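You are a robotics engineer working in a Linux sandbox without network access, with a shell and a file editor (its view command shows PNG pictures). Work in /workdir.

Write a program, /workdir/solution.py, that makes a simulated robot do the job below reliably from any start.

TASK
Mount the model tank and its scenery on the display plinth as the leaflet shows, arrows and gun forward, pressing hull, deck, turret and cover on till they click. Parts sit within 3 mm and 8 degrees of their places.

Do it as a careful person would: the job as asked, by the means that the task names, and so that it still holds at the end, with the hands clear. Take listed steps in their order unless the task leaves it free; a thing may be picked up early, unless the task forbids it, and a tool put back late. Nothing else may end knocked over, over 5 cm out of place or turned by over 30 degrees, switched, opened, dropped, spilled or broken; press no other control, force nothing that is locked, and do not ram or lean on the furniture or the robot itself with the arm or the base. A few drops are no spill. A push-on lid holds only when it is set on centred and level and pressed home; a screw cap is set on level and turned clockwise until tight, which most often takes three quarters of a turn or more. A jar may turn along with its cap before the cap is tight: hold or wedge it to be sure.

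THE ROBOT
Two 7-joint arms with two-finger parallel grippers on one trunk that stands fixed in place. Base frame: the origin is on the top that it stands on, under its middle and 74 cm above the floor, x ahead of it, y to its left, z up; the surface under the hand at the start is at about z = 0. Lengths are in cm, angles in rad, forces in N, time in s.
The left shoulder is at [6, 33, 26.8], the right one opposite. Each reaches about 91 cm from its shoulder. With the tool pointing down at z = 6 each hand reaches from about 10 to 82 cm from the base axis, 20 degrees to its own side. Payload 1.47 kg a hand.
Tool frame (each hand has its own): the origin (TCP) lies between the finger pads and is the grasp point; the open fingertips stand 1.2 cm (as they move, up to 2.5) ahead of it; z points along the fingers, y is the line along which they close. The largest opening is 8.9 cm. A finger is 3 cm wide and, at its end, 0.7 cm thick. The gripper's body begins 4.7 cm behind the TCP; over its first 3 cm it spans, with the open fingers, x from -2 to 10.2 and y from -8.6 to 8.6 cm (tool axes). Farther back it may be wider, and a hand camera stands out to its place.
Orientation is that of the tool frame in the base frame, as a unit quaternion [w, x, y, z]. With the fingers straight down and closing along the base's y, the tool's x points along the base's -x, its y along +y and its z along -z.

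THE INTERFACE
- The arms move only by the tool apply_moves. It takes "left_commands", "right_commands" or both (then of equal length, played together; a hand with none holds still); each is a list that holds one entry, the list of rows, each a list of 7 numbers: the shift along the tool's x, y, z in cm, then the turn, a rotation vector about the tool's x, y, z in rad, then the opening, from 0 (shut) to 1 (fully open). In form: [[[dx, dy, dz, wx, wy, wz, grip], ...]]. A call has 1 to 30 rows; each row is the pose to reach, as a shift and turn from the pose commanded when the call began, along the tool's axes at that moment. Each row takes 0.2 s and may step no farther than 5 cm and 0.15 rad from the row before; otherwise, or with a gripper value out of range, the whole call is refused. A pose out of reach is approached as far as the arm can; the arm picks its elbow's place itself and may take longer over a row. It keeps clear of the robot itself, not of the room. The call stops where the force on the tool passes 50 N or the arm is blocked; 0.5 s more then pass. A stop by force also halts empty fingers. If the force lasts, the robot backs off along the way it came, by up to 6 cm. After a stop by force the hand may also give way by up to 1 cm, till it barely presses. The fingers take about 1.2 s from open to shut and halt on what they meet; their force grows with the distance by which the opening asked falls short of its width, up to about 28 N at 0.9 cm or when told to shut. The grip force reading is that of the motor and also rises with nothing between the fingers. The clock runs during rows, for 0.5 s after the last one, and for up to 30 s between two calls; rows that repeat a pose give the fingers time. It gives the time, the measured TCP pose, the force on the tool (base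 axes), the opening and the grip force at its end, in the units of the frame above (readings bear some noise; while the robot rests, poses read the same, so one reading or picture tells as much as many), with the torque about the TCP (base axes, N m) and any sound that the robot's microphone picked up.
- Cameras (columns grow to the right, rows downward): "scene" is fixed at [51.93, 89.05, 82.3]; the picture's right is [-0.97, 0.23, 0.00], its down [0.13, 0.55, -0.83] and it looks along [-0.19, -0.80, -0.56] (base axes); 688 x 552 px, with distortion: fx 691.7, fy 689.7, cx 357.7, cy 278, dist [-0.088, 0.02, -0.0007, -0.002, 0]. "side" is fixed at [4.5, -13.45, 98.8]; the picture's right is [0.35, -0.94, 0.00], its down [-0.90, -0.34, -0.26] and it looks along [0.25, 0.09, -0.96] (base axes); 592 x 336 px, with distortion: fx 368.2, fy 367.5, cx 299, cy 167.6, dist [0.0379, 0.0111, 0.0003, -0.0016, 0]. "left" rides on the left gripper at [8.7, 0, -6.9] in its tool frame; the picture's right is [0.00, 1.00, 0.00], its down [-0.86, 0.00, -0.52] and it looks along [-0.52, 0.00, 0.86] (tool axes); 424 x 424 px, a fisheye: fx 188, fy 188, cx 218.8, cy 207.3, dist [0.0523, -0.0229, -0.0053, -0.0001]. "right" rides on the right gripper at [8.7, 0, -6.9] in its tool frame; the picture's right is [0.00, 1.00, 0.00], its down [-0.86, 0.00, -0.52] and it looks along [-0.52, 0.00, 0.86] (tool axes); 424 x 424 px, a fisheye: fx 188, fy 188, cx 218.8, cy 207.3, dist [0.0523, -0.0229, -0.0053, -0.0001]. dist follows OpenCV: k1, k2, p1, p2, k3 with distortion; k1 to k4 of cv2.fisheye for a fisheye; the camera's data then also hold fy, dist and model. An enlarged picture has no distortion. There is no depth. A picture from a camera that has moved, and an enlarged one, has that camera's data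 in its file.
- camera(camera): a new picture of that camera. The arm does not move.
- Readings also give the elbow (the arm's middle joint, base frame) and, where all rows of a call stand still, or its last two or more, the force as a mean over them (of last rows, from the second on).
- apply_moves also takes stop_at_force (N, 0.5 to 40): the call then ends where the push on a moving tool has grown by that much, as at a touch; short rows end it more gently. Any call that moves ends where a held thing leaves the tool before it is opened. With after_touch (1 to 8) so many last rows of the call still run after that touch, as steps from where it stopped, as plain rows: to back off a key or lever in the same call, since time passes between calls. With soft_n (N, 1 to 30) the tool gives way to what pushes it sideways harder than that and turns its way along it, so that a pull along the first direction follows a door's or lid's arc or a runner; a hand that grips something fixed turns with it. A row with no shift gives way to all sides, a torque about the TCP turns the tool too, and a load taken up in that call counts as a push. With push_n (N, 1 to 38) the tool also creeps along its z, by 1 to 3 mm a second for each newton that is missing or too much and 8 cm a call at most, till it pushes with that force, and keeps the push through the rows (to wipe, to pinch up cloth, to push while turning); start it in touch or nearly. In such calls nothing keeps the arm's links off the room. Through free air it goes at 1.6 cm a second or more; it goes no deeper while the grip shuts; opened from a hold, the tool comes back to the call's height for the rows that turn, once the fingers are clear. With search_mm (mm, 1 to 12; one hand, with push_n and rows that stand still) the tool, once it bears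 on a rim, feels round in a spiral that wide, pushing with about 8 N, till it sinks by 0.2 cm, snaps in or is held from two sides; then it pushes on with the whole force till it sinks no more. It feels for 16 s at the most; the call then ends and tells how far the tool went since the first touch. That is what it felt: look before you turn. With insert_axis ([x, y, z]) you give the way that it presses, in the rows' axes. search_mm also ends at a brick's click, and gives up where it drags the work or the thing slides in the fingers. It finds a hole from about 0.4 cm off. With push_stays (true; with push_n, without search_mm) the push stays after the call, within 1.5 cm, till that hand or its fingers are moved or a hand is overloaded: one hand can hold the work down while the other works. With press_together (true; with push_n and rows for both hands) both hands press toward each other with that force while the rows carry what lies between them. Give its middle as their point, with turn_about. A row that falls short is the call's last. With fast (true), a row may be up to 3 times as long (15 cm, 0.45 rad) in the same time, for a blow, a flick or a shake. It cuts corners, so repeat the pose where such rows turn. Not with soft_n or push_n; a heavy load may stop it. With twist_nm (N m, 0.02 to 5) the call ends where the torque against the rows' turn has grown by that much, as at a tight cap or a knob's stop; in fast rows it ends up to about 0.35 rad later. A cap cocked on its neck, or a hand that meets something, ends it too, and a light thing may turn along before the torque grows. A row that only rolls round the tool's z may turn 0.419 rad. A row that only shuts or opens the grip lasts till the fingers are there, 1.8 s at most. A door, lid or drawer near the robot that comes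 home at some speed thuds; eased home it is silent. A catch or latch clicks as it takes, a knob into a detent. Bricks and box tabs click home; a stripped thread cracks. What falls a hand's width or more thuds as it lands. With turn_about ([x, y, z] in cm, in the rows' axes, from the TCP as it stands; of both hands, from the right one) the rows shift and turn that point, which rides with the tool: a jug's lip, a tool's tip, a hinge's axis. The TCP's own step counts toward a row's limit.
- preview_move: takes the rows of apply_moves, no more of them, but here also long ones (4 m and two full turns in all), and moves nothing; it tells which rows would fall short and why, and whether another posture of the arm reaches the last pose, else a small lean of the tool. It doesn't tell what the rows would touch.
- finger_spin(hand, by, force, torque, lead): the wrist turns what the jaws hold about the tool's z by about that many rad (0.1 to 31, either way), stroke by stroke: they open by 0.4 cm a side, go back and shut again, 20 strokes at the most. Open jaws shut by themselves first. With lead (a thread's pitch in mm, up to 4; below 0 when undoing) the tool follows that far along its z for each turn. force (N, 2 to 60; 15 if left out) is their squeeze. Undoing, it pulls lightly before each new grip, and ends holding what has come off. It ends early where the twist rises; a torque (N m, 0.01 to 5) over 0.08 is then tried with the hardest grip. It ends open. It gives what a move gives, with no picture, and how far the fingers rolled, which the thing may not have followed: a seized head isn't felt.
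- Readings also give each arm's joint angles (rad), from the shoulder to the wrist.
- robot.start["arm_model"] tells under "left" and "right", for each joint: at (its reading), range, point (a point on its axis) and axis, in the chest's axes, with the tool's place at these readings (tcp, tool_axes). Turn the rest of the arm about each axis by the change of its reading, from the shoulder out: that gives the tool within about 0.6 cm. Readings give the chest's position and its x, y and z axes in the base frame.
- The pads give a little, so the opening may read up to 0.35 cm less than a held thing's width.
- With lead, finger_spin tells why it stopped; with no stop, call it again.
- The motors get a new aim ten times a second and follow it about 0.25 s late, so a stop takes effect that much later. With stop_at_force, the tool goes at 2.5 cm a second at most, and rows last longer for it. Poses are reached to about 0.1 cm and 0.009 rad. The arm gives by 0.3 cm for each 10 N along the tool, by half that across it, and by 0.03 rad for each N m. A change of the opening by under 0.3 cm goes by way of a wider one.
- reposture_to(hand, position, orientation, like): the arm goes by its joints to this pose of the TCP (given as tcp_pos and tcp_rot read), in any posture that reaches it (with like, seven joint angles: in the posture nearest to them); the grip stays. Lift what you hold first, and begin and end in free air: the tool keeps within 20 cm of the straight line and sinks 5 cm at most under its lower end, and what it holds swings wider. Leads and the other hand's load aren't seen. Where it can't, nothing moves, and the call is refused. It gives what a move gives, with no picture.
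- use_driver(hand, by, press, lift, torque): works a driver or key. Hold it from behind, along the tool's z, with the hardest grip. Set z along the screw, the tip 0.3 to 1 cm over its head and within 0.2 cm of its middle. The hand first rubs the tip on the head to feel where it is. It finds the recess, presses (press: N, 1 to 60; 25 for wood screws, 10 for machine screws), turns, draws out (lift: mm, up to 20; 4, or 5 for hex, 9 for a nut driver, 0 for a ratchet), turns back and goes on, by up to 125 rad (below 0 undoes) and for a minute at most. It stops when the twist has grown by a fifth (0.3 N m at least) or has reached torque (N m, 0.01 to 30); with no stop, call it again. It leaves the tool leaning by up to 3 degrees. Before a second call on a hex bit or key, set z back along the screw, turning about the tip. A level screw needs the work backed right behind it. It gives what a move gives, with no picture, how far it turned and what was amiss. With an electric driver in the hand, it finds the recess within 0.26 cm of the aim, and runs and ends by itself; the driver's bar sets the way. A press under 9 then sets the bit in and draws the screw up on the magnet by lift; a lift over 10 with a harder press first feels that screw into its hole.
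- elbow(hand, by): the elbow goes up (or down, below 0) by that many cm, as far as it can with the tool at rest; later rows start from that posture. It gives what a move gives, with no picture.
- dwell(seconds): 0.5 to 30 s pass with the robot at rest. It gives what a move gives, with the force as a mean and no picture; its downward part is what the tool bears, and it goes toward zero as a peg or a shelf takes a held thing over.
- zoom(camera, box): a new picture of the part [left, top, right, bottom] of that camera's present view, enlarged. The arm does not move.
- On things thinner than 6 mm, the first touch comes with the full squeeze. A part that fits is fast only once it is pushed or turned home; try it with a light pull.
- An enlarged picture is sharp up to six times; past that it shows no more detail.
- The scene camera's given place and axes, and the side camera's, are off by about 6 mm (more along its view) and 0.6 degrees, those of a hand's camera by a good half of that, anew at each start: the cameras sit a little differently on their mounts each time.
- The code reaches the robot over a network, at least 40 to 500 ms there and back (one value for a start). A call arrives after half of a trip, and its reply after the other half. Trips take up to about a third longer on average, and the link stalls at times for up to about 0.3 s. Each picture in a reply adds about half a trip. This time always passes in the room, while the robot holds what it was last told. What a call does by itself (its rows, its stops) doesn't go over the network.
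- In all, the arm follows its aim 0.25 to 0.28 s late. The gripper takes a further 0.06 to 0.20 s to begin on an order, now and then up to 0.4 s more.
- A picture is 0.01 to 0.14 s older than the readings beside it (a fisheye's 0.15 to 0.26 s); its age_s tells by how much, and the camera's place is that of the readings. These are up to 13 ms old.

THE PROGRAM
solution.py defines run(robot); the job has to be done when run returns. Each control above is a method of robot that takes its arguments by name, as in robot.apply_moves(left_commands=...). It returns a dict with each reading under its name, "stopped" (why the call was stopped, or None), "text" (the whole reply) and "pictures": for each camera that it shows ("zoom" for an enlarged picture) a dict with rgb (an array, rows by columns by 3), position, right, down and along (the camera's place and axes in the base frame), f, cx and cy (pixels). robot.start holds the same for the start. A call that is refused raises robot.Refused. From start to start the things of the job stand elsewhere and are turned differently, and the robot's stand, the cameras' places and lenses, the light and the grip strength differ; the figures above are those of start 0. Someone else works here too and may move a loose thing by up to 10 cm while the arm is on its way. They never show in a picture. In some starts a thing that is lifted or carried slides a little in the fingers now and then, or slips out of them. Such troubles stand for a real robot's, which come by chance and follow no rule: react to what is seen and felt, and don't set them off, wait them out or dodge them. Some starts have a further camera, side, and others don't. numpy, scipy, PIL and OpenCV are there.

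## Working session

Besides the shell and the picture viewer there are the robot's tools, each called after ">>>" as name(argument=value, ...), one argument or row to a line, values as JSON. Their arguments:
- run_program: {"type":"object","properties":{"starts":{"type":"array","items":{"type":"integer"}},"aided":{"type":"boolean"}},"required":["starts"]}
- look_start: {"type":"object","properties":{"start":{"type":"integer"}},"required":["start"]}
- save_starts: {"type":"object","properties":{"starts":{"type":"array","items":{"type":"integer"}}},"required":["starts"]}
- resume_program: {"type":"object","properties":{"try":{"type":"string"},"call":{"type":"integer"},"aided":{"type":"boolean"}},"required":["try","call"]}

Start 0 reads:
time_s: 0.0
left_tcp_pos: [38.63, 6.4, 31.53]
left_tcp_rot: [0.0, 0.0, 1.0, 0.0]
left_force: [0.6, 0.7, -0.6]
left_torque: [0.03, -0.01, 0.01]
left_width: 8.89
left_finger_force: 0.1
left_joint angles: [0.698, -0.199, -0.014, 2.002, -0.003, 1.339, -2.456]
left_elbow: [5.48, 33.35, 56.41]
right_tcp_pos: [40.82, -34.45, 25.97]
right_tcp_rot: [0.0, 0.0, 1.0, 0.0]
right_force: [-0.9, 0.6, 0.2]
right_torque: [0.02, 0.02, 0.0]
right_width: 8.87
right_finger_force: 0.0
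right_joint angles: [-0.941, -0.614, 0.733, 2.347, 0.412, 1.299, 2.719]
right_elbow: [0.54, -19.86, 52.86]
chest position: [-0.0, -0.0, 26.8]
chest axes: [[1.0, -0.0002, 0.0], [0.0002, 1.0, 0.0], [0.0, 0.0, 1.0]]
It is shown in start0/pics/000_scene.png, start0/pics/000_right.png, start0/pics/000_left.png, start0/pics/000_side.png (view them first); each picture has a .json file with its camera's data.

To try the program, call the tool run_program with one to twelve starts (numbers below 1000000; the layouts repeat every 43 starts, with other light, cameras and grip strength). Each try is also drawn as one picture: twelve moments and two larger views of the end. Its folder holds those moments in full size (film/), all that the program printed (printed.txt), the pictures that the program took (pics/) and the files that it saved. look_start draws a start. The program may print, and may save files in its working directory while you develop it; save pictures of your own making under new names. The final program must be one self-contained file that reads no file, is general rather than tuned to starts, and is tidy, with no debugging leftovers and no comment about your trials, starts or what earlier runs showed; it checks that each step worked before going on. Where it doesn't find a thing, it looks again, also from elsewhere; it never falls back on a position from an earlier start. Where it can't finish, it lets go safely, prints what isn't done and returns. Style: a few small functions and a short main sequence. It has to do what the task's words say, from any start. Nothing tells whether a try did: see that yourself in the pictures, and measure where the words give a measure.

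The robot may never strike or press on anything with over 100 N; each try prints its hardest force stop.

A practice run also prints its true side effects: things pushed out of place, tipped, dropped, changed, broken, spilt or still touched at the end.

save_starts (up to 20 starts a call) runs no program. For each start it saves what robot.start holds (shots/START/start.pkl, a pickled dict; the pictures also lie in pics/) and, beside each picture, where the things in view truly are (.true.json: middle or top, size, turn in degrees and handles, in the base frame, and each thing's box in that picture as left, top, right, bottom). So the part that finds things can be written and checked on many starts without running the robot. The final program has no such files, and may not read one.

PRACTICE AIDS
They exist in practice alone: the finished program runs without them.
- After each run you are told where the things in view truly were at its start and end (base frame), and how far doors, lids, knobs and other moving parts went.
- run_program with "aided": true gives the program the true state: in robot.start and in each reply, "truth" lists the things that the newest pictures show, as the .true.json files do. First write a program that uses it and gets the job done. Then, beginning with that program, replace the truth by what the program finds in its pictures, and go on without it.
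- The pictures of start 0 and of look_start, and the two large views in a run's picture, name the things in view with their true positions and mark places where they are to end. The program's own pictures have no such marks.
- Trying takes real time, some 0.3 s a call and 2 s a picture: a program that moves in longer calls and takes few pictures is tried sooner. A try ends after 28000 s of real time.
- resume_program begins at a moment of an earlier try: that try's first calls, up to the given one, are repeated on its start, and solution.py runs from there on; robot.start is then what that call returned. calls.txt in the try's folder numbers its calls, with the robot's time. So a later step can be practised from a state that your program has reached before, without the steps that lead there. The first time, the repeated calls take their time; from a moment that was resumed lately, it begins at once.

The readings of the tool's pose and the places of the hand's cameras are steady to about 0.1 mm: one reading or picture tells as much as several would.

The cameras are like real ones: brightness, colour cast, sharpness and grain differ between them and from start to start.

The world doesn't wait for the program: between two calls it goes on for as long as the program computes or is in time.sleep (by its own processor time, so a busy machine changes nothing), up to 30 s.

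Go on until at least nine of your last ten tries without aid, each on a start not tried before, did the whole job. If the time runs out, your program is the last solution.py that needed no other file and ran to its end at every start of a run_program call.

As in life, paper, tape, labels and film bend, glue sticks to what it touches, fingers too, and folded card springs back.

```bash
cd /workdir; ls -laR . | head -60; cat start0/pics/*.json; nproc; python3 -c "import cv2, scipy, numpy; print(cv2.__version__, scipy.__version__, numpy.__version__)"; python3 --version; pip list 2>/dev/null
```

```text
.:
total 16
drwxr-xr-x  4 agent agent 4096 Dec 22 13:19 .
drwxr-xr-x 22 root  root  4096 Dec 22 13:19 ..
drwxr-xr-x  2 agent agent 4096 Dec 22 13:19 pics
drwxr-xr-x  3 agent agent 4096 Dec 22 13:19 start0

./pics:
total 8
drwxr-xr-x 2 agent agent 4096 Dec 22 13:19 .
drwxr-xr-x 4 agent agent 4096 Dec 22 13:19 ..

./start0:
total 12
drwxr-xr-x 3 agent agent 4096 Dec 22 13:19 .
drwxr-xr-x 4 agent agent 4096 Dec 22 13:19 ..
drwxr-xr-x 2 agent agent 4096 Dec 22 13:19 pics

./start0/pics:
total 1188
drwxr-xr-x 2 agent agent   4096 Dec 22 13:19 .
drwxr-xr-x 3 agent agent   4096 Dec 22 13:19 ..
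-rw-r--r-- 1 agent agent    270 Jan  1  1970 000_left.json
-rw-r--r-- 1 agent agent 232873 Jan  1  1970 000_left.png
-rw-r--r-- 1 agent agent    272 Jan  1  1970 000_right.json
-rw-r--r-- 1 agent agent 213406 Jan  1  1970 000_right.png
-rw-r--r-- 1 agent agent    270 Jan  1  1970 000_scene.json
-rw-r--r-- 1 agent agent 480626 Jan  1  1970 000_scene.png
-rw-r--r-- 1 agent agent    271 Jan  1  1970 000_side.json
-rw-r--r-- 1 agent agent 257270 Jan  1  1970 000_side.png
{"position": [29.98, 6.24, 38.47], "right": [-0.0002, 1.0, 0.0021], "down": [0.8558, -0.0009, 0.5172], "along": [0.5172, 0.0019, -0.8558], "f": 188.0, "cx": 218.8, "cy": 207.3, "fy": 188.0, "dist": [0.0523, -0.0229, -0.0053, -0.0001], "model": "fisheye", "age_s": 0.182}{"position": [32.08, -34.49, 32.88], "right": [-0.0009, 1.0, 0.0027], "down": [0.8559, -0.0006, 0.5171], "along": [0.5171, 0.0027, -0.8559], "f": 188.0, "cx": 218.8, "cy": 207.3, "fy": 188.0, "dist": [0.0523, -0.0229, -0.0053, -0.0001], "model": "fisheye", "age_s": 0.198}{"position": [51.93, 89.05, 82.3], "right": [-0.9725, 0.2329, 0.0], "down": [0.1309, 0.5464, -0.8272], "along": [-0.1926, -0.8045, -0.5619], "f": 691.7, "cx": 357.7, "cy": 278.0, "fy": 689.7, "dist": [-0.088, 0.02, -0.0007, -0.002, 0], "model": "radial", "age_s": 0.026}{"position": [4.5, -13.45, 98.8], "right": [0.3476, -0.9376, 0.0], "down": [-0.9043, -0.3353, -0.2641], "along": [0.2476, 0.0918, -0.9645], "f": 368.2, "cx": 299.0, "cy": 167.6, "fy": 367.5, "dist": [0.0379, 0.0111, 0.0003, -0.0016, 0], "model": "radial", "age_s": 0.029}2
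4.12.0 1.16.1 2.3.5
Python 3.13.15
```

View /workdir/start0/pics/000_scene.png

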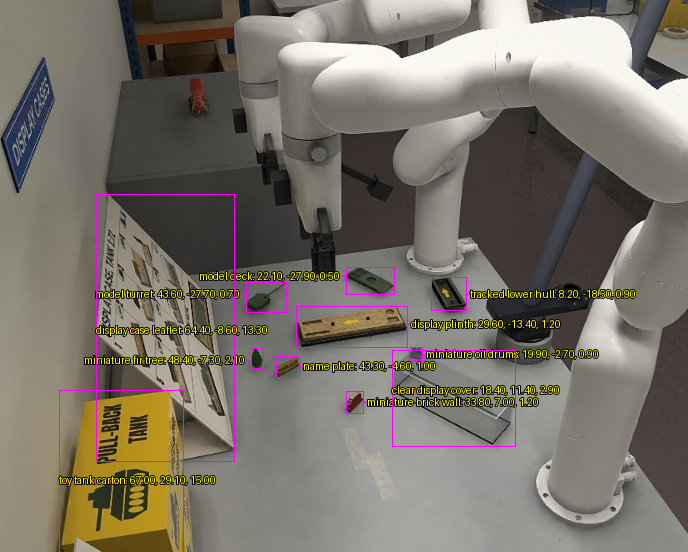

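View /workdir/start0/pics/000_side.png

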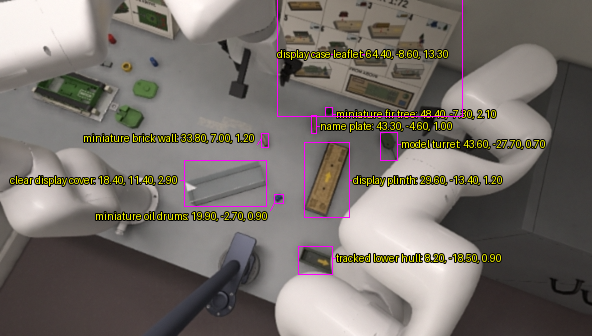

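View /workdir/start0/pics/000_left.png

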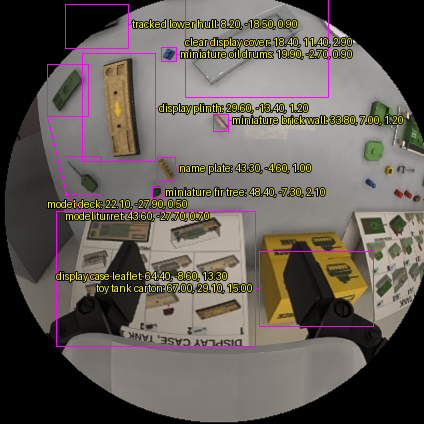

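View /workdir/start0/pics/000_right.png

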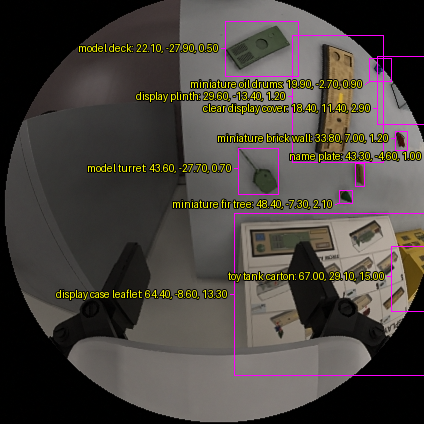

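>>> save_starts(
  starts=[0,1,2,3,4,5,6,7,8,9,10,11,12,13,14,15,16,17,18,19],
)

```text
shots/0: start.pkl, pics/000_scene.true.json, pics/000_right.true.json, pics/000_left.true.json, pics/000_side.true.json
shots/1: start.pkl, pics/000_scene.true.json, pics/000_right.true.json, pics/000_left.true.json, pics/000_side.true.json
shots/2: start.pkl, pics/000_scene.true.json, pics/000_right.true.json, pics/000_left.true.json, pics/000_side.true.json
shots/3: start.pkl, pics/000_scene.true.json, pics/000_right.true.json, pics/000_left.true.json, pics/000_side.true.json
shots/4: start.pkl, pics/000_scene.true.json, pics/000_right.true.json, pics/000_left.true.json, pics/000_side.true.json
shots/5: start.pkl, pics/000_scene.true.json, pics/000_right.true.json, pics/000_left.true.json, pics/000_side.true.json
shots/6: start.pkl, pics/000_scene.true.json, pics/000_right.true.json, pics/000_left.true.json, pics/000_side.true.json
shots/7: start.pkl, pics/000_scene.true.json, pics/000_right.true.json, pics/000_left.true.json, pics/000_side.true.json
shots/8: start.pkl, pics/000_scene.true.json, pics/000_right.true.json, pics/000_left.true.json, pics/000_side.true.json
shots/9: start.pkl, pics/000_scene.true.json, pics/000_right.true.json, pics/000_left.true.json, pics/000_side.true.json
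shots/10: start.pkl, pics/000_scene.true.json, pics/000_right.true.json, pics/000_left.true.json, pics/000_side.true.json
shots/11: start.pkl, pics/000_scene.true.json, pics/000_right.true.json, pics/000_left.true.json, pics/000_side.true.json
shots/12: start.pkl, pics/000_scene.true.json, pics/000_right.true.json, pics/000_left.true.json, pics/000_side.true.json
shots/13: start.pkl, pics/000_scene.true.json, pics/000_right.true.json, pics/000_left.true.json, pics/000_side.true.json
shots/14: start.pkl, pics/000_scene.true.json, pics/000_right.true.json, pics/000_left.true.json, pics/000_side.true.json
shots/15: start.pkl, pics/000_scene.true.json, pics/000_right.true.json, pics/000_left.true.json, pics/000_side.true.json
shots/16: start.pkl, pics/000_scene.true.json, pics/000_right.true.json, pics/000_left.true.json, pics/000_side.true.json
shots/17: start.pkl, pics/000_scene.true.json, pics/000_right.true.json, pics/000_left.true.json, pics/000_side.true.json
shots/18: start.pkl, pics/000_scene.true.json, pics/000_right.true.json, pics/000_left.true.json, pics/000_side.true.json
shots/19: start.pkl, pics/000_scene.true.json, pics/000_right.true.json, pics/000_left.true.json, pics/000_side.true.json
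```

>>> look_start(
  start=1,
)

```text
time_s: 0.0
left_tcp_pos: [46.27, -1.0, 32.49]
left_tcp_rot: [0.0, 0.0, 1.0, 0.0]
left_force: [-0.7, 0.3, -0.2]
left_torque: [0.0, 0.01, -0.01]
left_width: 8.87
left_finger_force: 0.0
left_joint angles: [0.442, 0.175, 0.291, 1.559, -0.051, 1.417, -2.405]
left_elbow: [14.44, 27.57, 54.71]
right_tcp_pos: [44.81, -45.8, 26.75]
right_tcp_rot: [0.0, 0.0, 1.0, 0.0]
right_force: [-0.4, -0.1, -0.8]
right_torque: [0.02, -0.02, 0.01]
right_width: 8.88
right_finger_force: 0.2
right_joint angles: [-1.311, -0.372, 0.871, 2.155, 0.298, 1.246, 2.569]
right_elbow: [7.8, -24.66, 55.31]
chest position: [0.01, -0.0, 26.82]
chest axes: [[1.0, -0.0002, 0.0], [0.0002, 1.0, 0.0], [0.0, 0.0, 1.0]]
pictures: runs/002_start1/pics/000_scene.png, runs/002_start1/pics/000_right.png, runs/002_start1/pics/000_left.png, runs/002_start1/pics/000_side.png
```

```bash
cd /workdir; cat shots/0/pics/000_scene.true.json; echo; python3 -c "
import pickle
d=pickle.load(open('shots/0/start.pkl','rb'))
for k,v in d.items():
    if k=='pictures':
        for c,p in v.items(): print(c,{a:(b if a!='rgb' else b.shape) for a,b in p.items()})
    else: print(k,':',v)
"; ls shots/*/pics | head -40
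```

```text
{"time_s": 0.0, "things": [{"name": "display plinth", "centre": [29.6, -13.4, 1.2], "size": [20.4, 6.4, 2.4], "yaw": -180.0, "tilt": 0, "foot_top_z": [0.0, 2.4], "box": [296, 306, 407, 347]}, {"name": "miniature brick wall", "centre": [33.8, 7.0, 1.2], "size": [3.6, 1.0, 2.3], "yaw": -139.0, "tilt": 0, "foot_top_z": [0.0, 2.3], "box": [346, 391, 363, 413]}, {"name": "name plate", "centre": [43.3, -4.6, 1.0], "size": [4.6, 0.8, 1.9], "yaw": -153.0, "tilt": 0, "foot_top_z": [0.0, 1.9], "box": [276, 356, 299, 377]}, {"name": "miniature fir tree", "centre": [48.4, -7.3, 2.1], "size": [2.0, 2.0, 4.2], "yaw": 88.0, "tilt": 0, "foot_top_z": [0.0, 4.2], "box": [251, 348, 263, 368]}, {"name": "miniature oil drums", "centre": [19.9, -2.7, 0.9], "size": [2.0, 1.6, 1.8], "yaw": -32.0, "tilt": 0, "foot_top_z": [0.0, 1.8], "box": [409, 347, 422, 360]}, {"name": "tracked lower hull", "centre": [8.2, -18.5, 0.9], "size": [10.0, 4.1, 1.8], "yaw": 90.0, "tilt": 0, "foot_top_z": [0.0, 1.8], "box": [431, 277, 466, 310]}, {"name": "model deck", "centre": [22.1, -27.9, 0.5], "size": [9.8, 4.1, 1.0], "yaw": -56.0, "tilt": 0, "foot_top_z": [0.0, 1.0], "box": [346, 267, 394, 294]}, {"name": "model turret", "centre": [43.6, -27.7, 0.7], "size": [10.7, 3.5, 1.4], "yaw": 40.0, "tilt": 0, "foot_top_z": [0.0, 1.5], "box": [246, 282, 286, 312]}, {"name": "clear display cover", "centre": [18.4, 11.4, 2.9], "size": [19.8, 5.8, 5.8], "yaw": -53.0, "tilt": 0, "foot_top_z": [0.0, 5.8], "box": [392, 350, 515, 446]}, {"name": "display case leaflet", "centre": [64.4, -8.6, 13.3], "size": [42.0, 19.3, 26.5], "yaw": -89.0, "tilt": 0, "foot_top_z": [0.0, 26.5], "box": [96, 194, 234, 461]}, {"name": "toy tank carton", "centre": [67.0, 29.1, 15.0], "size": [22.0, 11.0, 10.0], "yaw": -92.0, "tilt": 0,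 "foot_top_z": [10.0, 20.0], "box": [59, 390, 183, 568]}]}
stopped : None
text : time_s: 0.0
left_tcp_pos: [38.63, 6.4, 31.53]
left_tcp_rot: [0.0, 0.0, 1.0, 0.0]
left_force: [0.6, 0.7, -0.6]
left_torque: [0.03, -0.01, 0.01]
left_width: 8.89
left_finger_force: 0.1
left_joint angles: [0.698, -0.199, -0.014, 2.002, -0.003, 1.339, -2.456]
left_elbow: [5.48, 33.35, 56.41]
right_tcp_pos: [40.82, -34.45, 25.97]
right_tcp_rot: [0.0, 0.0, 1.0, 0.0]
right_force: [-0.9, 0.6, 0.2]
right_torque: [0.02, 0.02, 0.0]
right_width: 8.87
right_finger_force: 0.0
right_joint angles: [-0.941, -0.614, 0.733, 2.347, 0.412, 1.299, 2.719]
right_elbow: [0.54, -19.86, 52.86]
chest position: [-0.0, -0.0, 26.8]
chest axes: [[1.0, -0.0002, 0.0], [0.0002, 1.0, 0.0], [0.0, 0.0, 1.0]]
time_s : 0.0
left_tcp_pos : [38.63, 6.4, 31.53]
left_tcp_rot : [0.0, 0.0, 1.0, 0.0]
left_force : [0.6, 0.7, -0.6]
left_torque : [0.03, -0.01, 0.01]
left_width : 8.89
left_finger_force : 0.1
left_joint angles : [0.698, -0.199, -0.014, 2.002, -0.003, 1.339, -2.456]
left_elbow : [5.48, 33.35, 56.41]
right_tcp_pos : [40.82, -34.45, 25.97]
right_tcp_rot : [0.0, 0.0, 1.0, 0.0]
right_force : [-0.9, 0.6, 0.2]
right_torque : [0.02, 0.02, 0.0]
right_width : 8.87
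right_finger_force : 0.0
right_joint angles : [-0.941, -0.614, 0.733, 2.347, 0.412, 1.299, 2.719]
right_elbow : [0.54, -19.86, 52.86]
chest position : [-0.0, -0.0, 26.8]
chest axes : [[1.0, -0.0002, 0.0], [0.0002, 1.0, 0.0], [0.0, 0.0, 1.0]]
scene {'position': array([51.93, 89.05, 82.3 ]), 'right': array([-0.9725,  0.2329,  0.    ]), 'down': array([ 0.1309,  0.5464, -0.8272]), 'along': array([-0.1926, -0.8045, -0.5619]), 'f': 691.7, 'cx': 357.7, 'cy': 278.0, 'fy': 689.7, 'dist': array([-0.088 ,  0.02  , -0.0007, -0.002 ,  0.    ]), 'model': 'radial', 'age_s': 0.026, 'rgb': (552, 688, 3)}
right {'position': array([ 32.08, -34.49,  32.88]), 'right': array([-9.0e-04,  1.0e+00,  2.7e-03]), 'down': array([ 8.559e-01, -6.000e-04,  5.171e-01]), 'along': array([ 0.5171,  0.0027, -0.8559]), 'f': 188.0, 'cx': 218.8, 'cy': 207.3, 'fy': 188.0, 'dist': array([ 0.0523, -0.0229, -0.0053, -0.0001]), 'model': 'fisheye', 'age_s': 0.198, 'rgb': (424, 424, 3)}
left {'position': array([29.98,  6.24, 38.47]), 'right': array([-2.0e-04,  1.0e+00,  2.1e-03]), 'down': array([ 0.8558, -0.0009,  0.5172]), 'along': array([ 0.5172,  0.0019, -0.8558]), 'f': 188.0, 'cx': 218.8, 'cy': 207.3, 'fy': 188.0, 'dist': array([ 0.0523, -0.0229, -0.0053, -0.0001]), 'model': 'fisheye', 'age_s': 0.182, 'rgb': (424, 424, 3)}
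side {'position': array([  4.5 , -13.45,  98.8 ]), 'right': array([ 0.3476, -0.9376,  0.    ]), 'down': array([-0.9043, -0.3353, -0.2641]), 'along': array([ 0.2476,  0.0918, -0.9645]), 'f': 368.2, 'cx': 299.0, 'cy': 167.6, 'fy': 367.5, 'dist': array([ 0.0379,  0.0111,  0.0003, -0.0016,  0.    ]), 'model': 'radial', 'age_s': 0.029, 'rgb': (336, 592, 3)}
arm_model : {'left': {'at': [0.69831, -0.19809, -0.01326, 2.00137, -0.00262, 1.33832, -2.45568], 'range': [[-3.05433, 3.05433], [-2.02458, 2.05949], [-3.05433, 3.05433], [-0.05236, 3.15905], [-3.05433, 3.05433], [-1.65806, 3.10669], [-3.05433, 3.05433]], 'point': [[6.0, 33.0, 0.0], [6.0, 33.0, 0.0], [1.58, 36.71, 28.73], [5.57, 33.45, 29.76], [32.75, 11.22, 29.42], [32.75, 11.22, 29.42], [38.63, 6.41, 19.72]], 'axis': [[0.0, 0.0, -1.0], [0.643, 0.7659, 0.0], [0.1508, -0.1266, -0.9804], [0.633, 0.7741, -0.0026], [-0.7529, 0.6165, 0.2304], [0.6335, 0.7738, 0.0], [0.0, 0.0, 1.0]], 'slides': [False, False, False, False, False, False, False], 'tcp': [38.63, 6.41, 4.74], 'tool_axes': [[-1.0, 0.0002, 0.0], [0.0002, 1.0, 0.0], [0.0, 0.0, -1.0]]}, 'right': {'at': [-0.94021, -0.61383, 0.73356, 2.34817, 0.41242, 1.29922, 2.7194], 'range': [[-3.05433, 3.05433], [-2.02458, 2.05949], [-3.05433, 3.05433], [-0.05236, 3.15905], [-3.05433, 3.05433], [-1.65806, 3.10669], [-3.05433, 3.05433]], 'point': [[6.0, -33.0, 0.0], [6.0, -33.0, 0.0], [-3.95, -19.37, 23.95], [0.77, -19.87, 26.2], [33.88, -31.33, 23.85], [33.88, -31.33, 23.85], [40.81, -34.44, 14.15]], 'axis': [[0.0, 0.0, 1.0], [0.8077, 0.5896, 0.0], [-0.3397, 0.4653, 0.8174], [0.2773, 0.88, -0.3857], [0.8788, -0.3945, -0.2684], [0.4097, 0.9122, 0.0005], [0.0002, 0.0005, -1.0]], 'slides': [False, False, False, False, False, False, False], 'tcp': [40.81, -34.44, -0.83], 'tool_axes': [[-1.0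, -0.0001, -0.0002], [-0.0001, 1.0, 0.0005], [0.0002, 0.0005, -1.0]]}}
shots/0/pics:
000_left.json
000_left.png
000_left.true.json
000_right.json
000_right.png
000_right.true.json
000_scene.json
000_scene.png
000_scene.true.json
000_side.json
000_side.png
000_side.true.json

shots/1/pics:
000_left.json
000_left.png
000_left.true.json
000_right.json
000_right.png
000_right.true.json
000_scene.json
000_scene.png
000_scene.true.json
000_side.json
000_side.png
000_side.true.json

shots/10/pics:
000_left.json
000_left.png
000_left.true.json
000_right.json
000_right.png
000_right.true.json
000_scene.json
000_scene.png
000_scene.true.json
000_side.json
000_side.png
```

View /workdir/runs/002_start1/pics/000_scene.png

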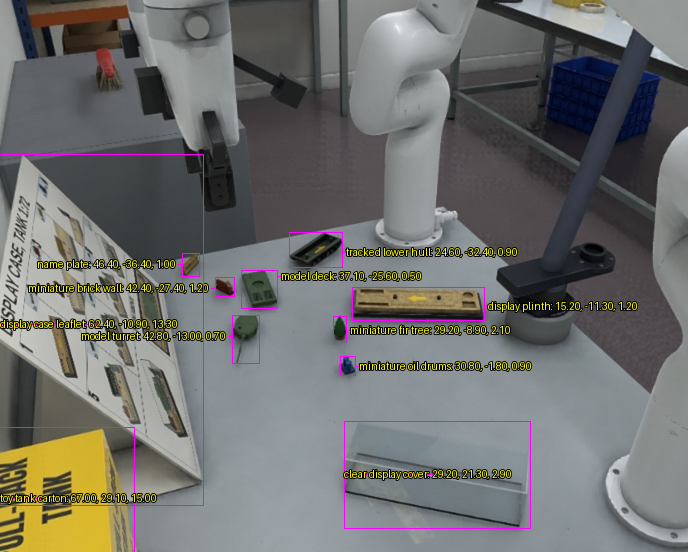

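>>> save_starts(
  starts=[20,21,22,23,24,25,26,27,28,29,30,31,32,33,34,35,36,37,38,39],
)

```text
shots/20: start.pkl, pics/000_scene.true.json, pics/000_right.true.json, pics/000_left.true.json, pics/000_side.true.json
shots/21: start.pkl, pics/000_scene.true.json, pics/000_right.true.json, pics/000_left.true.json, pics/000_side.true.json
shots/22: start.pkl, pics/000_scene.true.json, pics/000_right.true.json, pics/000_left.true.json, pics/000_side.true.json
shots/23: start.pkl, pics/000_scene.true.json, pics/000_right.true.json, pics/000_left.true.json, pics/000_side.true.json
shots/24: start.pkl, pics/000_scene.true.json, pics/000_right.true.json, pics/000_left.true.json, pics/000_side.true.json
shots/25: start.pkl, pics/000_scene.true.json, pics/000_right.true.json, pics/000_left.true.json, pics/000_side.true.json
shots/26: start.pkl, pics/000_scene.true.json, pics/000_right.true.json, pics/000_left.true.json, pics/000_side.true.json
shots/27: start.pkl, pics/000_scene.true.json, pics/000_right.true.json, pics/000_left.true.json, pics/000_side.true.json
shots/28: start.pkl, pics/000_scene.true.json, pics/000_right.true.json, pics/000_left.true.json, pics/000_side.true.json
shots/29: start.pkl, pics/000_scene.true.json, pics/000_right.true.json, pics/000_left.true.json, pics/000_side.true.json
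shots/30: start.pkl, pics/000_scene.true.json, pics/000_right.true.json, pics/000_left.true.json, pics/000_side.true.json
shots/31: start.pkl, pics/000_scene.true.json, pics/000_right.true.json, pics/000_left.true.json, pics/000_side.true.json
shots/32: start.pkl, pics/000_scene.true.json, pics/000_right.true.json, pics/000_left.true.json, pics/000_side.true.json
shots/33: start.pkl, pics/000_scene.true.json, pics/000_right.true.json, pics/000_left.true.json, pics/000_side.true.json
shots/34: start.pkl, pics/000_scene.true.json, pics/000_right.true.json, pics/000_left.true.json, pics/000_side.true.json
shots/35: start.pkl, pics/000_scene.true.json, pics/000_right.true.json, pics/000_left.true.json, pics/000_side.true.json
shots/36: start.pkl, pics/000_scene.true.json, pics/000_right.true.json, pics/000_left.true.json, pics/000_side.true.json
shots/37: start.pkl, pics/000_scene.true.json, pics/000_right.true.json, pics/000_left.true.json, pics/000_side.true.json
shots/38: start.pkl, pics/000_scene.true.json, pics/000_right.true.json, pics/000_left.true.json, pics/000_side.true.json
shots/39: start.pkl, pics/000_scene.true.json, pics/000_right.true.json, pics/000_left.true.json, pics/000_side.true.json
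```

>>> save_starts(
  starts=[40,41,42],
)

```text
shots/40: start.pkl, pics/000_scene.true.json, pics/000_right.true.json, pics/000_left.true.json, pics/000_side.true.json
shots/41: start.pkl, pics/000_scene.true.json, pics/000_right.true.json, pics/000_left.true.json, pics/000_side.true.json
shots/42: start.pkl, pics/000_scene.true.json, pics/000_right.true.json, pics/000_left.true.json, pics/000_side.true.json
```

```bash
cd /workdir; mkdir -p dev; cat > dev/common.py <<'EOF'
import json, pickle, glob, numpy as np
def truth(s):
    t={}
    for f in glob.glob(f'/workdir/shots/{s}/pics/*.true.json'):
        for th in json.load(open(f))['things']:
            t[th['name']]=th
    return t
def start(s):
    return pickle.load(open(f'/workdir/shots/{s}/start.pkl','rb'))
EOF
cat > dev/survey.py <<'EOF'
import sys; sys.path.insert(0,'dev')
from common import *
import cv2
names={}
for s in range(43):
    t=truth(s); d=start(s)
    print(s, list(d['pictures']), d['left_tcp_pos'], d['right_tcp_pos'], d['chest position'], d['pictures']['scene']['position'], d['pictures']['scene']['rgb'].shape, d['pictures']['scene']['f'], d['pictures']['left']['rgb'].shape, d['pictures']['left']['f'], d['arm_model']['left']['point'][0])
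    for n,th in t.items(): names.setdefault(n,[]).append((s,th))
for n,l in names.items():
    c=np.array([th['centre'] for s,th in l]); z=np.array([th['size'] for s,th in l])
    print(n,len(l),c.min(0),c.max(0),z.min(0),z.max(0), set(k for s,th in l for k in th))
    print('   ',[int(th['yaw']) for s,th in l])
    print('   ',set(th['tilt'] for s,th in l))
tiles=[]
for s in range(43):
    im=np.full((300,400,3),255,np.uint8)
    def P(x,y): return (int(200-y*3.4),int(280-x*3.4))
    for n,th in truth(s).items():
        a=np.radians(th['yaw']); R=np.array([[np.cos(a),-np.sin(a)],[np.sin(a),np.cos(a)]])
        pts=[R@np.array([i*th['size'][0]/2,j*th['size'][1]/2])+th['centre'][:2] for i,j in[(1,1),(1,-1),(-1,-1),(-1,1)]]
        col={'display plinth':(0,140,255),'clear display cover':(255,150,0)}.get(n,(0,0,0))
        cv2.polylines(im,[np.array([P(*p) for p in pts])],True,col,1)
        cv2.line(im,P(*th['centre'][:2]),P(*(R@[th['size'][0]/2,0]+th['centre'][:2])),(0,0,255))
    cv2.circle(im,P(6,33),21,(100,100,100));cv2.circle(im,P(6,-33),21,(100,100,100))
    cv2.putText(im,str(s),(5,20),0,0.6,(0,0,0)); cv2.rectangle(im,(0,0),(399,299),(0,0,0))
    tiles.append(im)
while len(tiles)%5: tiles.append(np.zeros_like(tiles[0]))
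rows=[np.hstack(tiles[i:i+5]) for i in range(0,len(tiles),5)]
cv2.imwrite('dev/lay1.png',np.vstack(rows[:5]));cv2.imwrite('dev/lay2.png',np.vstack(rows[5:]))
EOF
python3 dev/survey.py
```

```text
0 ['scene', 'right', 'left', 'side'] [38.63, 6.4, 31.53] [40.82, -34.45, 25.97] [-0.0, -0.0, 26.8] [51.93 89.05 82.3 ] (552, 688, 3) 691.7 (424, 424, 3) 188.0 [6.0, 33.0, 0.0]
1 ['scene', 'right', 'left', 'side'] [46.27, -1.0, 32.49] [44.81, -45.8, 26.75] [0.01, -0.0, 26.82] [55.26 62.65 61.36] (552, 688, 3) 651.5 (424, 424, 3) 188.0 [6.0, 33.0, 0.0]
2 ['scene', 'right', 'left', 'side'] [55.73, 8.53, 35.03] [38.31, -25.9, 33.31] [0.01, -0.0, 26.8] [-9.28 42.31 89.25] (552, 688, 3) 691.7 (424, 424, 3) 188.0 [6.0, 33.0, 0.0]
3 ['scene', 'right', 'left', 'side'] [38.12, 9.07, 33.68] [37.76, -26.79, 31.42] [-0.01, -0.0, 26.78] [51.11 53.7  74.56] (552, 688, 3) 675.6 (424, 424, 3) 188.0 [6.0, 33.0, 0.0]
4 ['scene', 'right', 'left', 'side'] [43.82, 14.91, 25.27] [37.2, -27.53, 33.41] [-0.0, 0.01, 26.81] [28.74 65.73 56.74] (552, 688, 3) 650.1 (424, 424, 3) 188.0 [6.0, 33.0, 0.0]
5 ['scene', 'right', 'left', 'side'] [45.06, 10.52, 28.29] [51.17, -36.3, 27.07] [0.02, -0.0, 26.8] [  9.04 -59.22  84.25] (552, 688, 3) 691.7 (424, 424, 3) 188.0 [6.0, 33.0, 0.0]
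6 ['scene', 'right', 'left', 'side'] [46.28, 1.08, 26.8] [44.54, -40.22, 32.25] [0.01, -0.0, 26.78] [40.23 55.29 71.71] (552, 688, 3) 691.7 (424, 424, 3) 188.0 [6.0, 33.0, 0.0]
7 ['scene', 'right', 'left', 'side'] [40.79, 21.86, 25.91] [37.39, -11.55, 30.07] [0.0, 0.01, 26.81] [ 26.84 -73.2   64.24] (552, 688, 3) 570.0 (424, 424, 3) 188.0 [6.0, 33.0, 0.0]
8 ['scene', 'right', 'left', 'side'] [43.13, 16.75, 26.55] [37.2, -12.24, 31.57] [0.01, 0.01, 26.81] [ 11.19 -71.23  68.95] (552, 688, 3) 675.9 (424, 424, 3) 188.0 [6.0, 33.0, 0.0]
9 ['scene', 'right', 'left', 'side'] [45.89, 6.08, 26.18] [33.47, -20.36, 35.01] [0.01, 0.01, 26.78] [ 46.86 -57.95  78.84] (552, 688, 3) 629.6 (424, 424, 3) 188.0 [6.0, 33.0, 0.0]
10 ['scene', 'right', 'left', 'side'] [37.17, 12.38, 32.39] [37.84, -26.59, 33.65] [-0.0, 0.01, 26.8] [58.6  47.02 83.35] (552, 688, 3) 678.8 (424, 424, 3) 188.0 [6.0, 33.0, 0.0]
11 ['scene', 'right', 'left', 'side'] [41.8, 19.86, 30.49] [40.98, -21.49, 26.32] [-0.02, 0.01, 26.8] [ 30.72 -81.38  65.16] (552, 688, 3) 648.7 (424, 424, 3) 188.0 [6.0, 33.0, 0.0]
12 ['scene', 'right', 'left', 'side'] [46.28, -0.96, 32.85] [37.15, -38.37, 32.32] [0.0, 0.02, 26.81] [ 7.92 24.67 84.28] (552, 688, 3) 589.9 (424, 424, 3) 188.0 [6.0, 33.0, 0.0]
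13 ['scene', 'right', 'left', 'side'] [35.59, 16.31, 34.46] [43.96, -14.47, 27.02] [0.0, 0.01, 26.8] [-6.78 39.14 83.22] (552, 688, 3) 691.7 (424, 424, 3) 188.0 [6.0, 33.0, 0.0]
14 ['scene', 'right', 'left', 'side'] [45.52, -8.29, 28.41] [37.24, -52.57, 35.03] [-0.0, 0.02, 26.79] [ 60.89 -83.08  70.17] (552, 688, 3) 560.1 (424, 424, 3) 188.0 [6.0, 33.0, 0.0]
15 ['scene', 'right', 'left', 'side'] [38.99, -3.68, 33.46] [6.83, -73.06, 28.99] [-0.01, 0.02, 26.79] [  -7.92 -122.9    98.92] (552, 688, 3) 691.7 (424, 424, 3) 188.0 [6.0, 33.0, 0.0]
16 ['scene', 'right', 'left', 'side'] [46.26, -1.77, 32.18] [40.22, -35.54, 32.55] [-0.0, -0.01, 26.8] [57.39 59.05 60.24] (552, 688, 3) 691.7 (424, 424, 3) 188.0 [6.0, 33.0, 0.0]
17 ['scene', 'right', 'left', 'side'] [38.69, -5.96, 30.06] [39.62, -50.38, 28.31] [0.03, -0.02, 26.79] [-16.15 -87.83 111.75] (552, 688, 3) 691.7 (424, 424, 3) 188.0 [6.0, 33.0, 0.0]
18 ['scene', 'right', 'left', 'side'] [46.28, 0.14, 32.23] [44.69, -43.43, 32.47] [-0.02, 0.0, 26.8] [58.85 49.98 61.59] (552, 688, 3) 691.7 (424, 424, 3) 188.0 [6.0, 33.0, 0.0]
19 ['scene', 'right', 'left', 'side'] [38.88, -4.63, 29.13] [6.82, -73.05, 29.64] [0.01, 0.0, 26.79] [  55.25 -128.26   96.21] (552, 688, 3) 691.7 (424, 424, 3) 188.0 [6.0, 33.0, 0.0]
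20 ['scene', 'right', 'left', 'side'] [38.85, 4.85, 33.26] [37.69, -26.84, 31.05] [0.0, 0.0, 26.8] [40.87 60.84 70.81] (552, 688, 3) 691.7 (424, 424, 3) 188.0 [6.0, 33.0, 0.0]
21 ['scene', 'right', 'left', 'side'] [46.29, -0.62, 32.31] [6.81, -73.05, 33.17] [0.0, -0.01, 26.79] [ 12.48 -96.97  81.03] (552, 688, 3) 598.2 (424, 424, 3) 188.0 [6.0, 33.0, 0.0]
22 ['scene', 'right', 'left', 'side'] [38.25, 8.35, 32.09] [42.06, -29.35, 27.4] [-0.01, 0.0, 26.81] [-16.73 -42.67  89.55] (552, 688, 3) 691.7 (424, 424, 3) 188.0 [6.0, 33.0, 0.0]
23 ['scene', 'right', 'left', 'side'] [37.71, 10.56, 33.12] [41.45, -32.24, 25.4] [0.01, 0.0, 26.78] [52.23 63.14 61.77] (552, 688, 3) 691.7 (424, 424, 3) 188.0 [6.0, 33.0, 0.0]
24 ['scene', 'right', 'left', 'side'] [38.91, 4.49, 28.9] [46.82, -33.95, 29.4] [-0.01, -0.0, 26.8] [31.63 54.23 84.04] (552, 688, 3) 617.6 (424, 424, 3) 188.0 [6.0, 33.0, 0.0]
25 ['scene', 'right', 'left', 'side'] [46.27, -0.77, 31.47] [43.36, -47.2, 25.9] [0.01, 0.01, 26.82] [  2.7  -82.73  71.42] (552, 688, 3) 583.4 (424, 424, 3) 188.0 [6.0, 33.0, 0.0]
26 ['scene', 'right', 'left', 'side'] [45.8, 6.6, 21.99] [38.62, -25.46, 28.28] [0.0, 0.01, 26.79] [ 35.45 -74.57  62.1 ] (552, 688, 3) 632.8 (424, 424, 3) 188.0 [6.0, 33.0, 0.0]
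27 ['scene', 'right', 'left', 'side'] [46.22, -1.95, 33.85] [6.84, -73.05, 31.35] [-0.01, -0.01, 26.79] [ 43.71 -88.97  89.86] (552, 688, 3) 607.8 (424, 424, 3) 188.0 [6.0, 33.0, 0.0]
28 ['scene', 'right', 'left', 'side'] [46.1, 4.21, 26.76] [35.18, -30.06, 32.86] [0.01, -0.0, 26.79] [35.09 54.05 81.25] (552, 688, 3) 691.7 (424, 424, 3) 188.0 [6.0, 33.0, 0.0]
29 ['scene', 'right', 'left', 'side'] [45.05, 10.63, 27.78] [38.69, -25.38, 29.47] [-0.01, 0.0, 26.8] [24.16 53.37 65.14] (552, 688, 3) 648.5 (424, 424, 3) 188.0 [6.0, 33.0, 0.0]
30 ['scene', 'right', 'left', 'side'] [45.78, -6.78, 22.0] [33.94, -43.02, 34.13] [-0.02, 0.01, 26.81] [  42.04 -115.95   74.97] (552, 688, 3) 691.7 (424, 424, 3) 188.0 [6.0, 33.0, 0.0]
31 ['scene', 'right', 'left', 'side'] [44.14, 13.9, 25.16] [35.61, -16.31, 33.69] [0.01, 0.02, 26.8] [-6.44 31.76 81.42] (552, 688, 3) 634.9 (424, 424, 3) 188.0 [6.0, 33.0, 0.0]
32 ['scene', 'right', 'left', 'side'] [45.62, 7.81, 25.84] [39.08, -24.76, 34.36] [-0.0, 0.0, 26.8] [10.93 74.34 65.19] (552, 688, 3) 658.2 (424, 424, 3) 188.0 [6.0, 33.0, 0.0]
33 ['scene', 'right', 'left', 'side'] [43.32, 16.29, 28.74] [54.94, -29.25, 24.68] [0.02, 0.01, 26.82] [ 7.31 63.94 60.4 ] (552, 688, 3) 687.7 (424, 424, 3) 188.0 [6.0, 33.0, 0.0]
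34 ['scene', 'right', 'left', 'side'] [46.12, 3.86, 24.76] [41.43, -33.68, 25.34] [-0.01, -0.02, 26.8] [ 15.64 -75.39  59.03] (552, 688, 3) 604.5 (424, 424, 3) 188.0 [6.0, 33.0, 0.0]
35 ['scene', 'right', 'left', 'side'] [46.17, -3.29, 22.01] [33.61, -51.29, 35.03] [0.02, 0.02, 26.8] [-11.04 -69.82  78.14] (552, 688, 3) 550.4 (424, 424, 3) 188.0 [6.0, 33.0, 0.0]
36 ['scene', 'right', 'left', 'side'] [45.61, 7.83, 26.84] [40.04, -23.24, 31.0] [0.0, 0.0, 26.8] [36.92 56.85 73.98] (552, 688, 3) 632.8 (424, 424, 3) 188.0 [6.0, 33.0, 0.0]
37 ['scene', 'right', 'left', 'side'] [37.13, 12.43, 30.72] [40.32, -22.67, 29.33] [-0.01, -0.0, 26.8] [60.74 85.36 84.91] (552, 688, 3) 691.7 (424, 424, 3) 188.0 [6.0, 33.0, 0.0]
38 ['scene', 'right', 'left', 'side'] [52.75, 8.21, 34.99] [41.23, -33.91, 25.9] [0.01, 0.0, 26.79] [14.44 56.93 59.37] (552, 688, 3) 691.7 (424, 424, 3) 188.0 [6.0, 33.0, 0.0]
39 ['scene', 'right', 'left', 'side'] [38.43, 7.53, 32.5] [49.54, -32.01, 26.16] [-0.0, -0.0, 26.78] [50.18 81.66 90.78] (552, 688, 3) 691.7 (424, 424, 3) 188.0 [6.0, 33.0, 0.0]
40 ['scene', 'right', 'left', 'side'] [44.9, 24.92, 25.56] [36.77, -13.45, 34.91] [-0.0, 0.01, 26.8] [-14.95  38.46  77.02] (552, 688, 3) 562.0 (424, 424, 3) 188.0 [6.0, 33.0, 0.0]
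41 ['scene', 'right', 'left', 'side'] [46.14, 3.61, 25.55] [43.45, -47.08, 30.28] [0.01, 0.0, 26.81] [39.53 53.07 78.01] (552, 688, 3) 691.7 (424, 424, 3) 188.0 [6.0, 33.0, 0.0]
42 ['scene', 'right', 'left', 'side'] [46.04, -4.66, 25.33] [6.85, -73.05, 28.39] [0.01, 0.0, 26.8] [   0.17 -124.4   100.65] (552, 688, 3) 691.7 (424, 424, 3) 188.0 [6.0, 33.0, 0.0]
display plinth 43 [ 12.8 -47.6   1.2] [37.7 26.8  1.2] [20.4  6.4  2.4] [20.4  6.4  2.4] {'name', 'box', 'size', 'tilt', 'yaw', 'centre', 'foot_top_z'}
    [-180, 155, -179, 54, -86, 40, 173, -43, -97, -2, 171, 149, -89, 165, 174, -136, 171, -179, 167, 6, -92, 79, -86, 91, -91, 7, -90, 22, 20, -90, -93, 167, -94, 177, 14, -63, 16, -3, 90, 0, 176, 7, -92]
    {0}
miniature brick wall 43 [ 10.5 -64.9   1.2] [54.3 15.1  1.2] [3.6 1.  2.3] [3.6 1.  2.3] {'name', 'box', 'size', 'tilt', 'yaw', 'centre', 'foot_top_z'}
    [-139, -60, 31, 9, -27, 38, 12, -167, -115, 36, -102, 142, -174, -100, -112, -58, -150, 155, 88, -64, 130, -57, 146, 144, -164, 10, 121, -111, -65, 95, -61, 16, 64, -151, 48, -161, 7, -23, -102, -119, 32, 109, 104]
    {0}
name plate 43 [  9.9 -61.3   1. ] [49.7 14.4  1. ] [4.6 0.8 1.9] [4.6 0.8 1.9] {'name', 'box', 'size', 'tilt', 'yaw', 'centre', 'foot_top_z'}
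    [-153, -130, 53, 114, -17, 94, -84, 36, 83, -103, 154, 42, -60, -153, -178, 156, -64, -63, -136, -51, 60, -169, 21, -171, -59, -144, 85, 27, 101, 117, -149, -41, 128, 66, -38, 100, -154, 50, 135, 137, 144, 129, -38]
    {0}
miniature fir tree 43 [ 17.  -47.3   2.1] [50.3 17.8  2.1] [2.  2.  4.2] [2.  2.  4.2] {'name', 'box', 'size', 'tilt', 'yaw', 'centre', 'foot_top_z'}
    [88, 65, 50, 149, 27, 124, 75, -92, -7, 71, -160, 152, 36, 33, 179, 162, 48, 117, -38, -156, -105, 115, 171, -149, 15, 132, 138, -152, -69, -71, 144, -25, 132, -78, 150, -51, -141, -178, -139, -127, 130, 76, -91]
    {0}
miniature oil drums 43 [  9.2 -63.3   0.9] [50.4 20.9  0.9] [2.  1.6 1.8] [2.  1.6 1.8] {'name', 'box', 'size', 'tilt', 'yaw', 'centre', 'foot_top_z'}
    [-32, 91, -108, 63, 146, 47, 86, -138, 111, -156, -54, 45, 52, 142, 151, -159, 113, -75, -6, 57, -122, -155, 78, 67, 62, 174, 178, 11, 159, -34, -42, 123, 74, 36, -154, -153, -86, 28, -137, -108, 34, 142, -115]
    {0}
tracked lower hull 43 [  0.2 -63.7   0.9] [56.2 -5.4  0.9] [10.   4.1  1.8] [10.   4.1  1.8] {'name', 'box', 'size', 'tilt', 'yaw', 'centre', 'foot_top_z'}
    [90, 32, 94, -102, 176, -75, 173, 127, -15, -77, -7, 175, 23, -16, -12, 29, -58, -67, -14, -33, -101, 57, 76, 101, 148, -136, 70, 178, -88, 130, -10, 5, -167, 85, 110, 108, -79, -86, 122, -34, 74, -48, 125]
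    {0}
model deck 43 [ 11.7 -62.8   0.5] [52.9 -7.4  0.5] [9.8 4.1 1. ] [9.8 4.1 1. ] {'name', 'box', 'size', 'tilt', 'yaw', 'centre', 'foot_top_z'}
    [-56, 87, -86, 120, 171, -76, -99, -163, 61, 166, -25, -126, 158, -89, -173, -166, 170, 37, 146, -6, 117, 79, 54, 2, -85, -38, 159, 89, -78, -107, -99, 173, 45, -175, -91, 77, -92, -94, 92, 75, 148, -101, -71]
    {0}
model turret 43 [  6.6 -71.2   0.7] [56.4 -9.1  0.7] [10.7  3.5  1.4] [10.7  3.5  1.4] {'name', 'box', 'size', 'tilt', 'yaw', 'centre', 'foot_top_z'}
    [40, -113, -30, 92, 91, -109, -20, 124, 30, 84, 109, 108, 163, -19, 76, 9, -71, 44, -101, -32, 168, -85, 119, -25, 35, 68, -109, -47, 66, 86, 4, -61, 146, -100, -58, 2, 106, -165, 30, -4, 37, 170, -86]
    {0}
clear display cover 43 [ 18.4 -24.4   2.9] [44.6 23.   2.9] [19.8  5.8  5.8] [19.8  5.8  5.8] {'name', 'box', 'size', 'tilt', 'yaw', 'centre', 'foot_top_z'}
    [-53, 143, -67, 86, 5, 40, -174, 11, 4, 167, 151, -166, 3, -89, 119, -163, 52, -15, -35, -135, 124, -89, 116, 150, 87, -172, -175, -152, 84, 169, -145, 155, 163, -2, -5, -92, -57, -101, 92, 172, 150, -156, -94]
    {0}
display case leaflet 39 [ 54.  -30.5  13.3] [64.7 -4.9 13.3] [42.  19.3 26.5] [42.  19.3 26.5] {'name', 'box', 'size', 'tilt', 'yaw', 'centre', 'foot_top_z'}
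    [-89, -92, -90, -92, -90, -92, -90, -91, -91, -92, -89, -90, -92, -88, -90, -91, -90, -91, -89, -89, -91, -90, -89, -90, -89, -90, -91, -91, -90, -90, -92, -91, -90, -90, -91, -92, -92, -90, -91]
    {0}
toy tank carton 43 [ 57.  -10.5   5. ] [67.  29.5 15. ] [22. 11. 10.] [22. 11. 10.] {'name', 'box', 'size', 'tilt', 'yaw', 'centre', 'foot_top_z'}
    [-92, -92, -89, -89, -89, -89, -89, -89, -89, -89, -89, -89, -89, -89, -89, -89, -92, -89, -89, -89, -92, -89, -89, -89, -89, -89, -89, -89, -89, -89, -89, -89, -89, -89, -89, -89, -89, -89, -89, -89, -89, -89, -89]
    {0}
commander figure 21 [40.   6.   1.7] [45.  46.   1.7] [1.6 1.6 3.4] [1.6 1.6 3.4] {'name', 'box', 'size', 'tilt', 'yaw', 'centre', 'foot_top_z'}
    [-90, -90, -90, -90, -90, -90, -90, -90, -90, -90, -90, -90, -90, -90, -90, -90, -90, -90, -90, -90, -90]
    {0}
turret roof 21 [31.6  5.1  0.8] [36.6 45.1  0.8] [6.8 5.2 1.5] [6.8 5.2 1.5] {'name', 'box', 'size', 'tilt', 'yaw', 'centre', 'foot_top_z'}
    [-84, -84, -84, -84, -84, -84, -84, -84, -84, -84, -84, -84, -84, -84, -84, -84, -84, -84, -84, -84, -84]
    {0}
toy turret 13 [27.   5.1  1. ] [27.  45.1  1. ] [6.8 5.2 1.9] [6.8 5.2 1.9] {'name', 'box', 'size', 'tilt', 'yaw', 'centre', 'foot_top_z'}
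    [-95, -95, -95, -95, -95, -95, -95, -95, -95, -95, -95, -95, -95]
    {0}
toy tank chassis 2 [28.5 22.5  3. ] [28.5 22.5  3. ] [16.8  8.8  3.1] [16.8  8.8  3.1] {'name', 'box', 'size', 'tilt', 'yaw', 'centre', 'foot_top_z'}
    [-90, -90]
    {0}
toy tank leaflet 2 [63.9 25.5 13.3] [63.9 25.5 13.3] [42.  19.3 26.5] [42.  19.3 26.5] {'name', 'box', 'size', 'tilt', 'yaw', 'centre', 'foot_top_z'}
    [-90, -90]
    {0}
```

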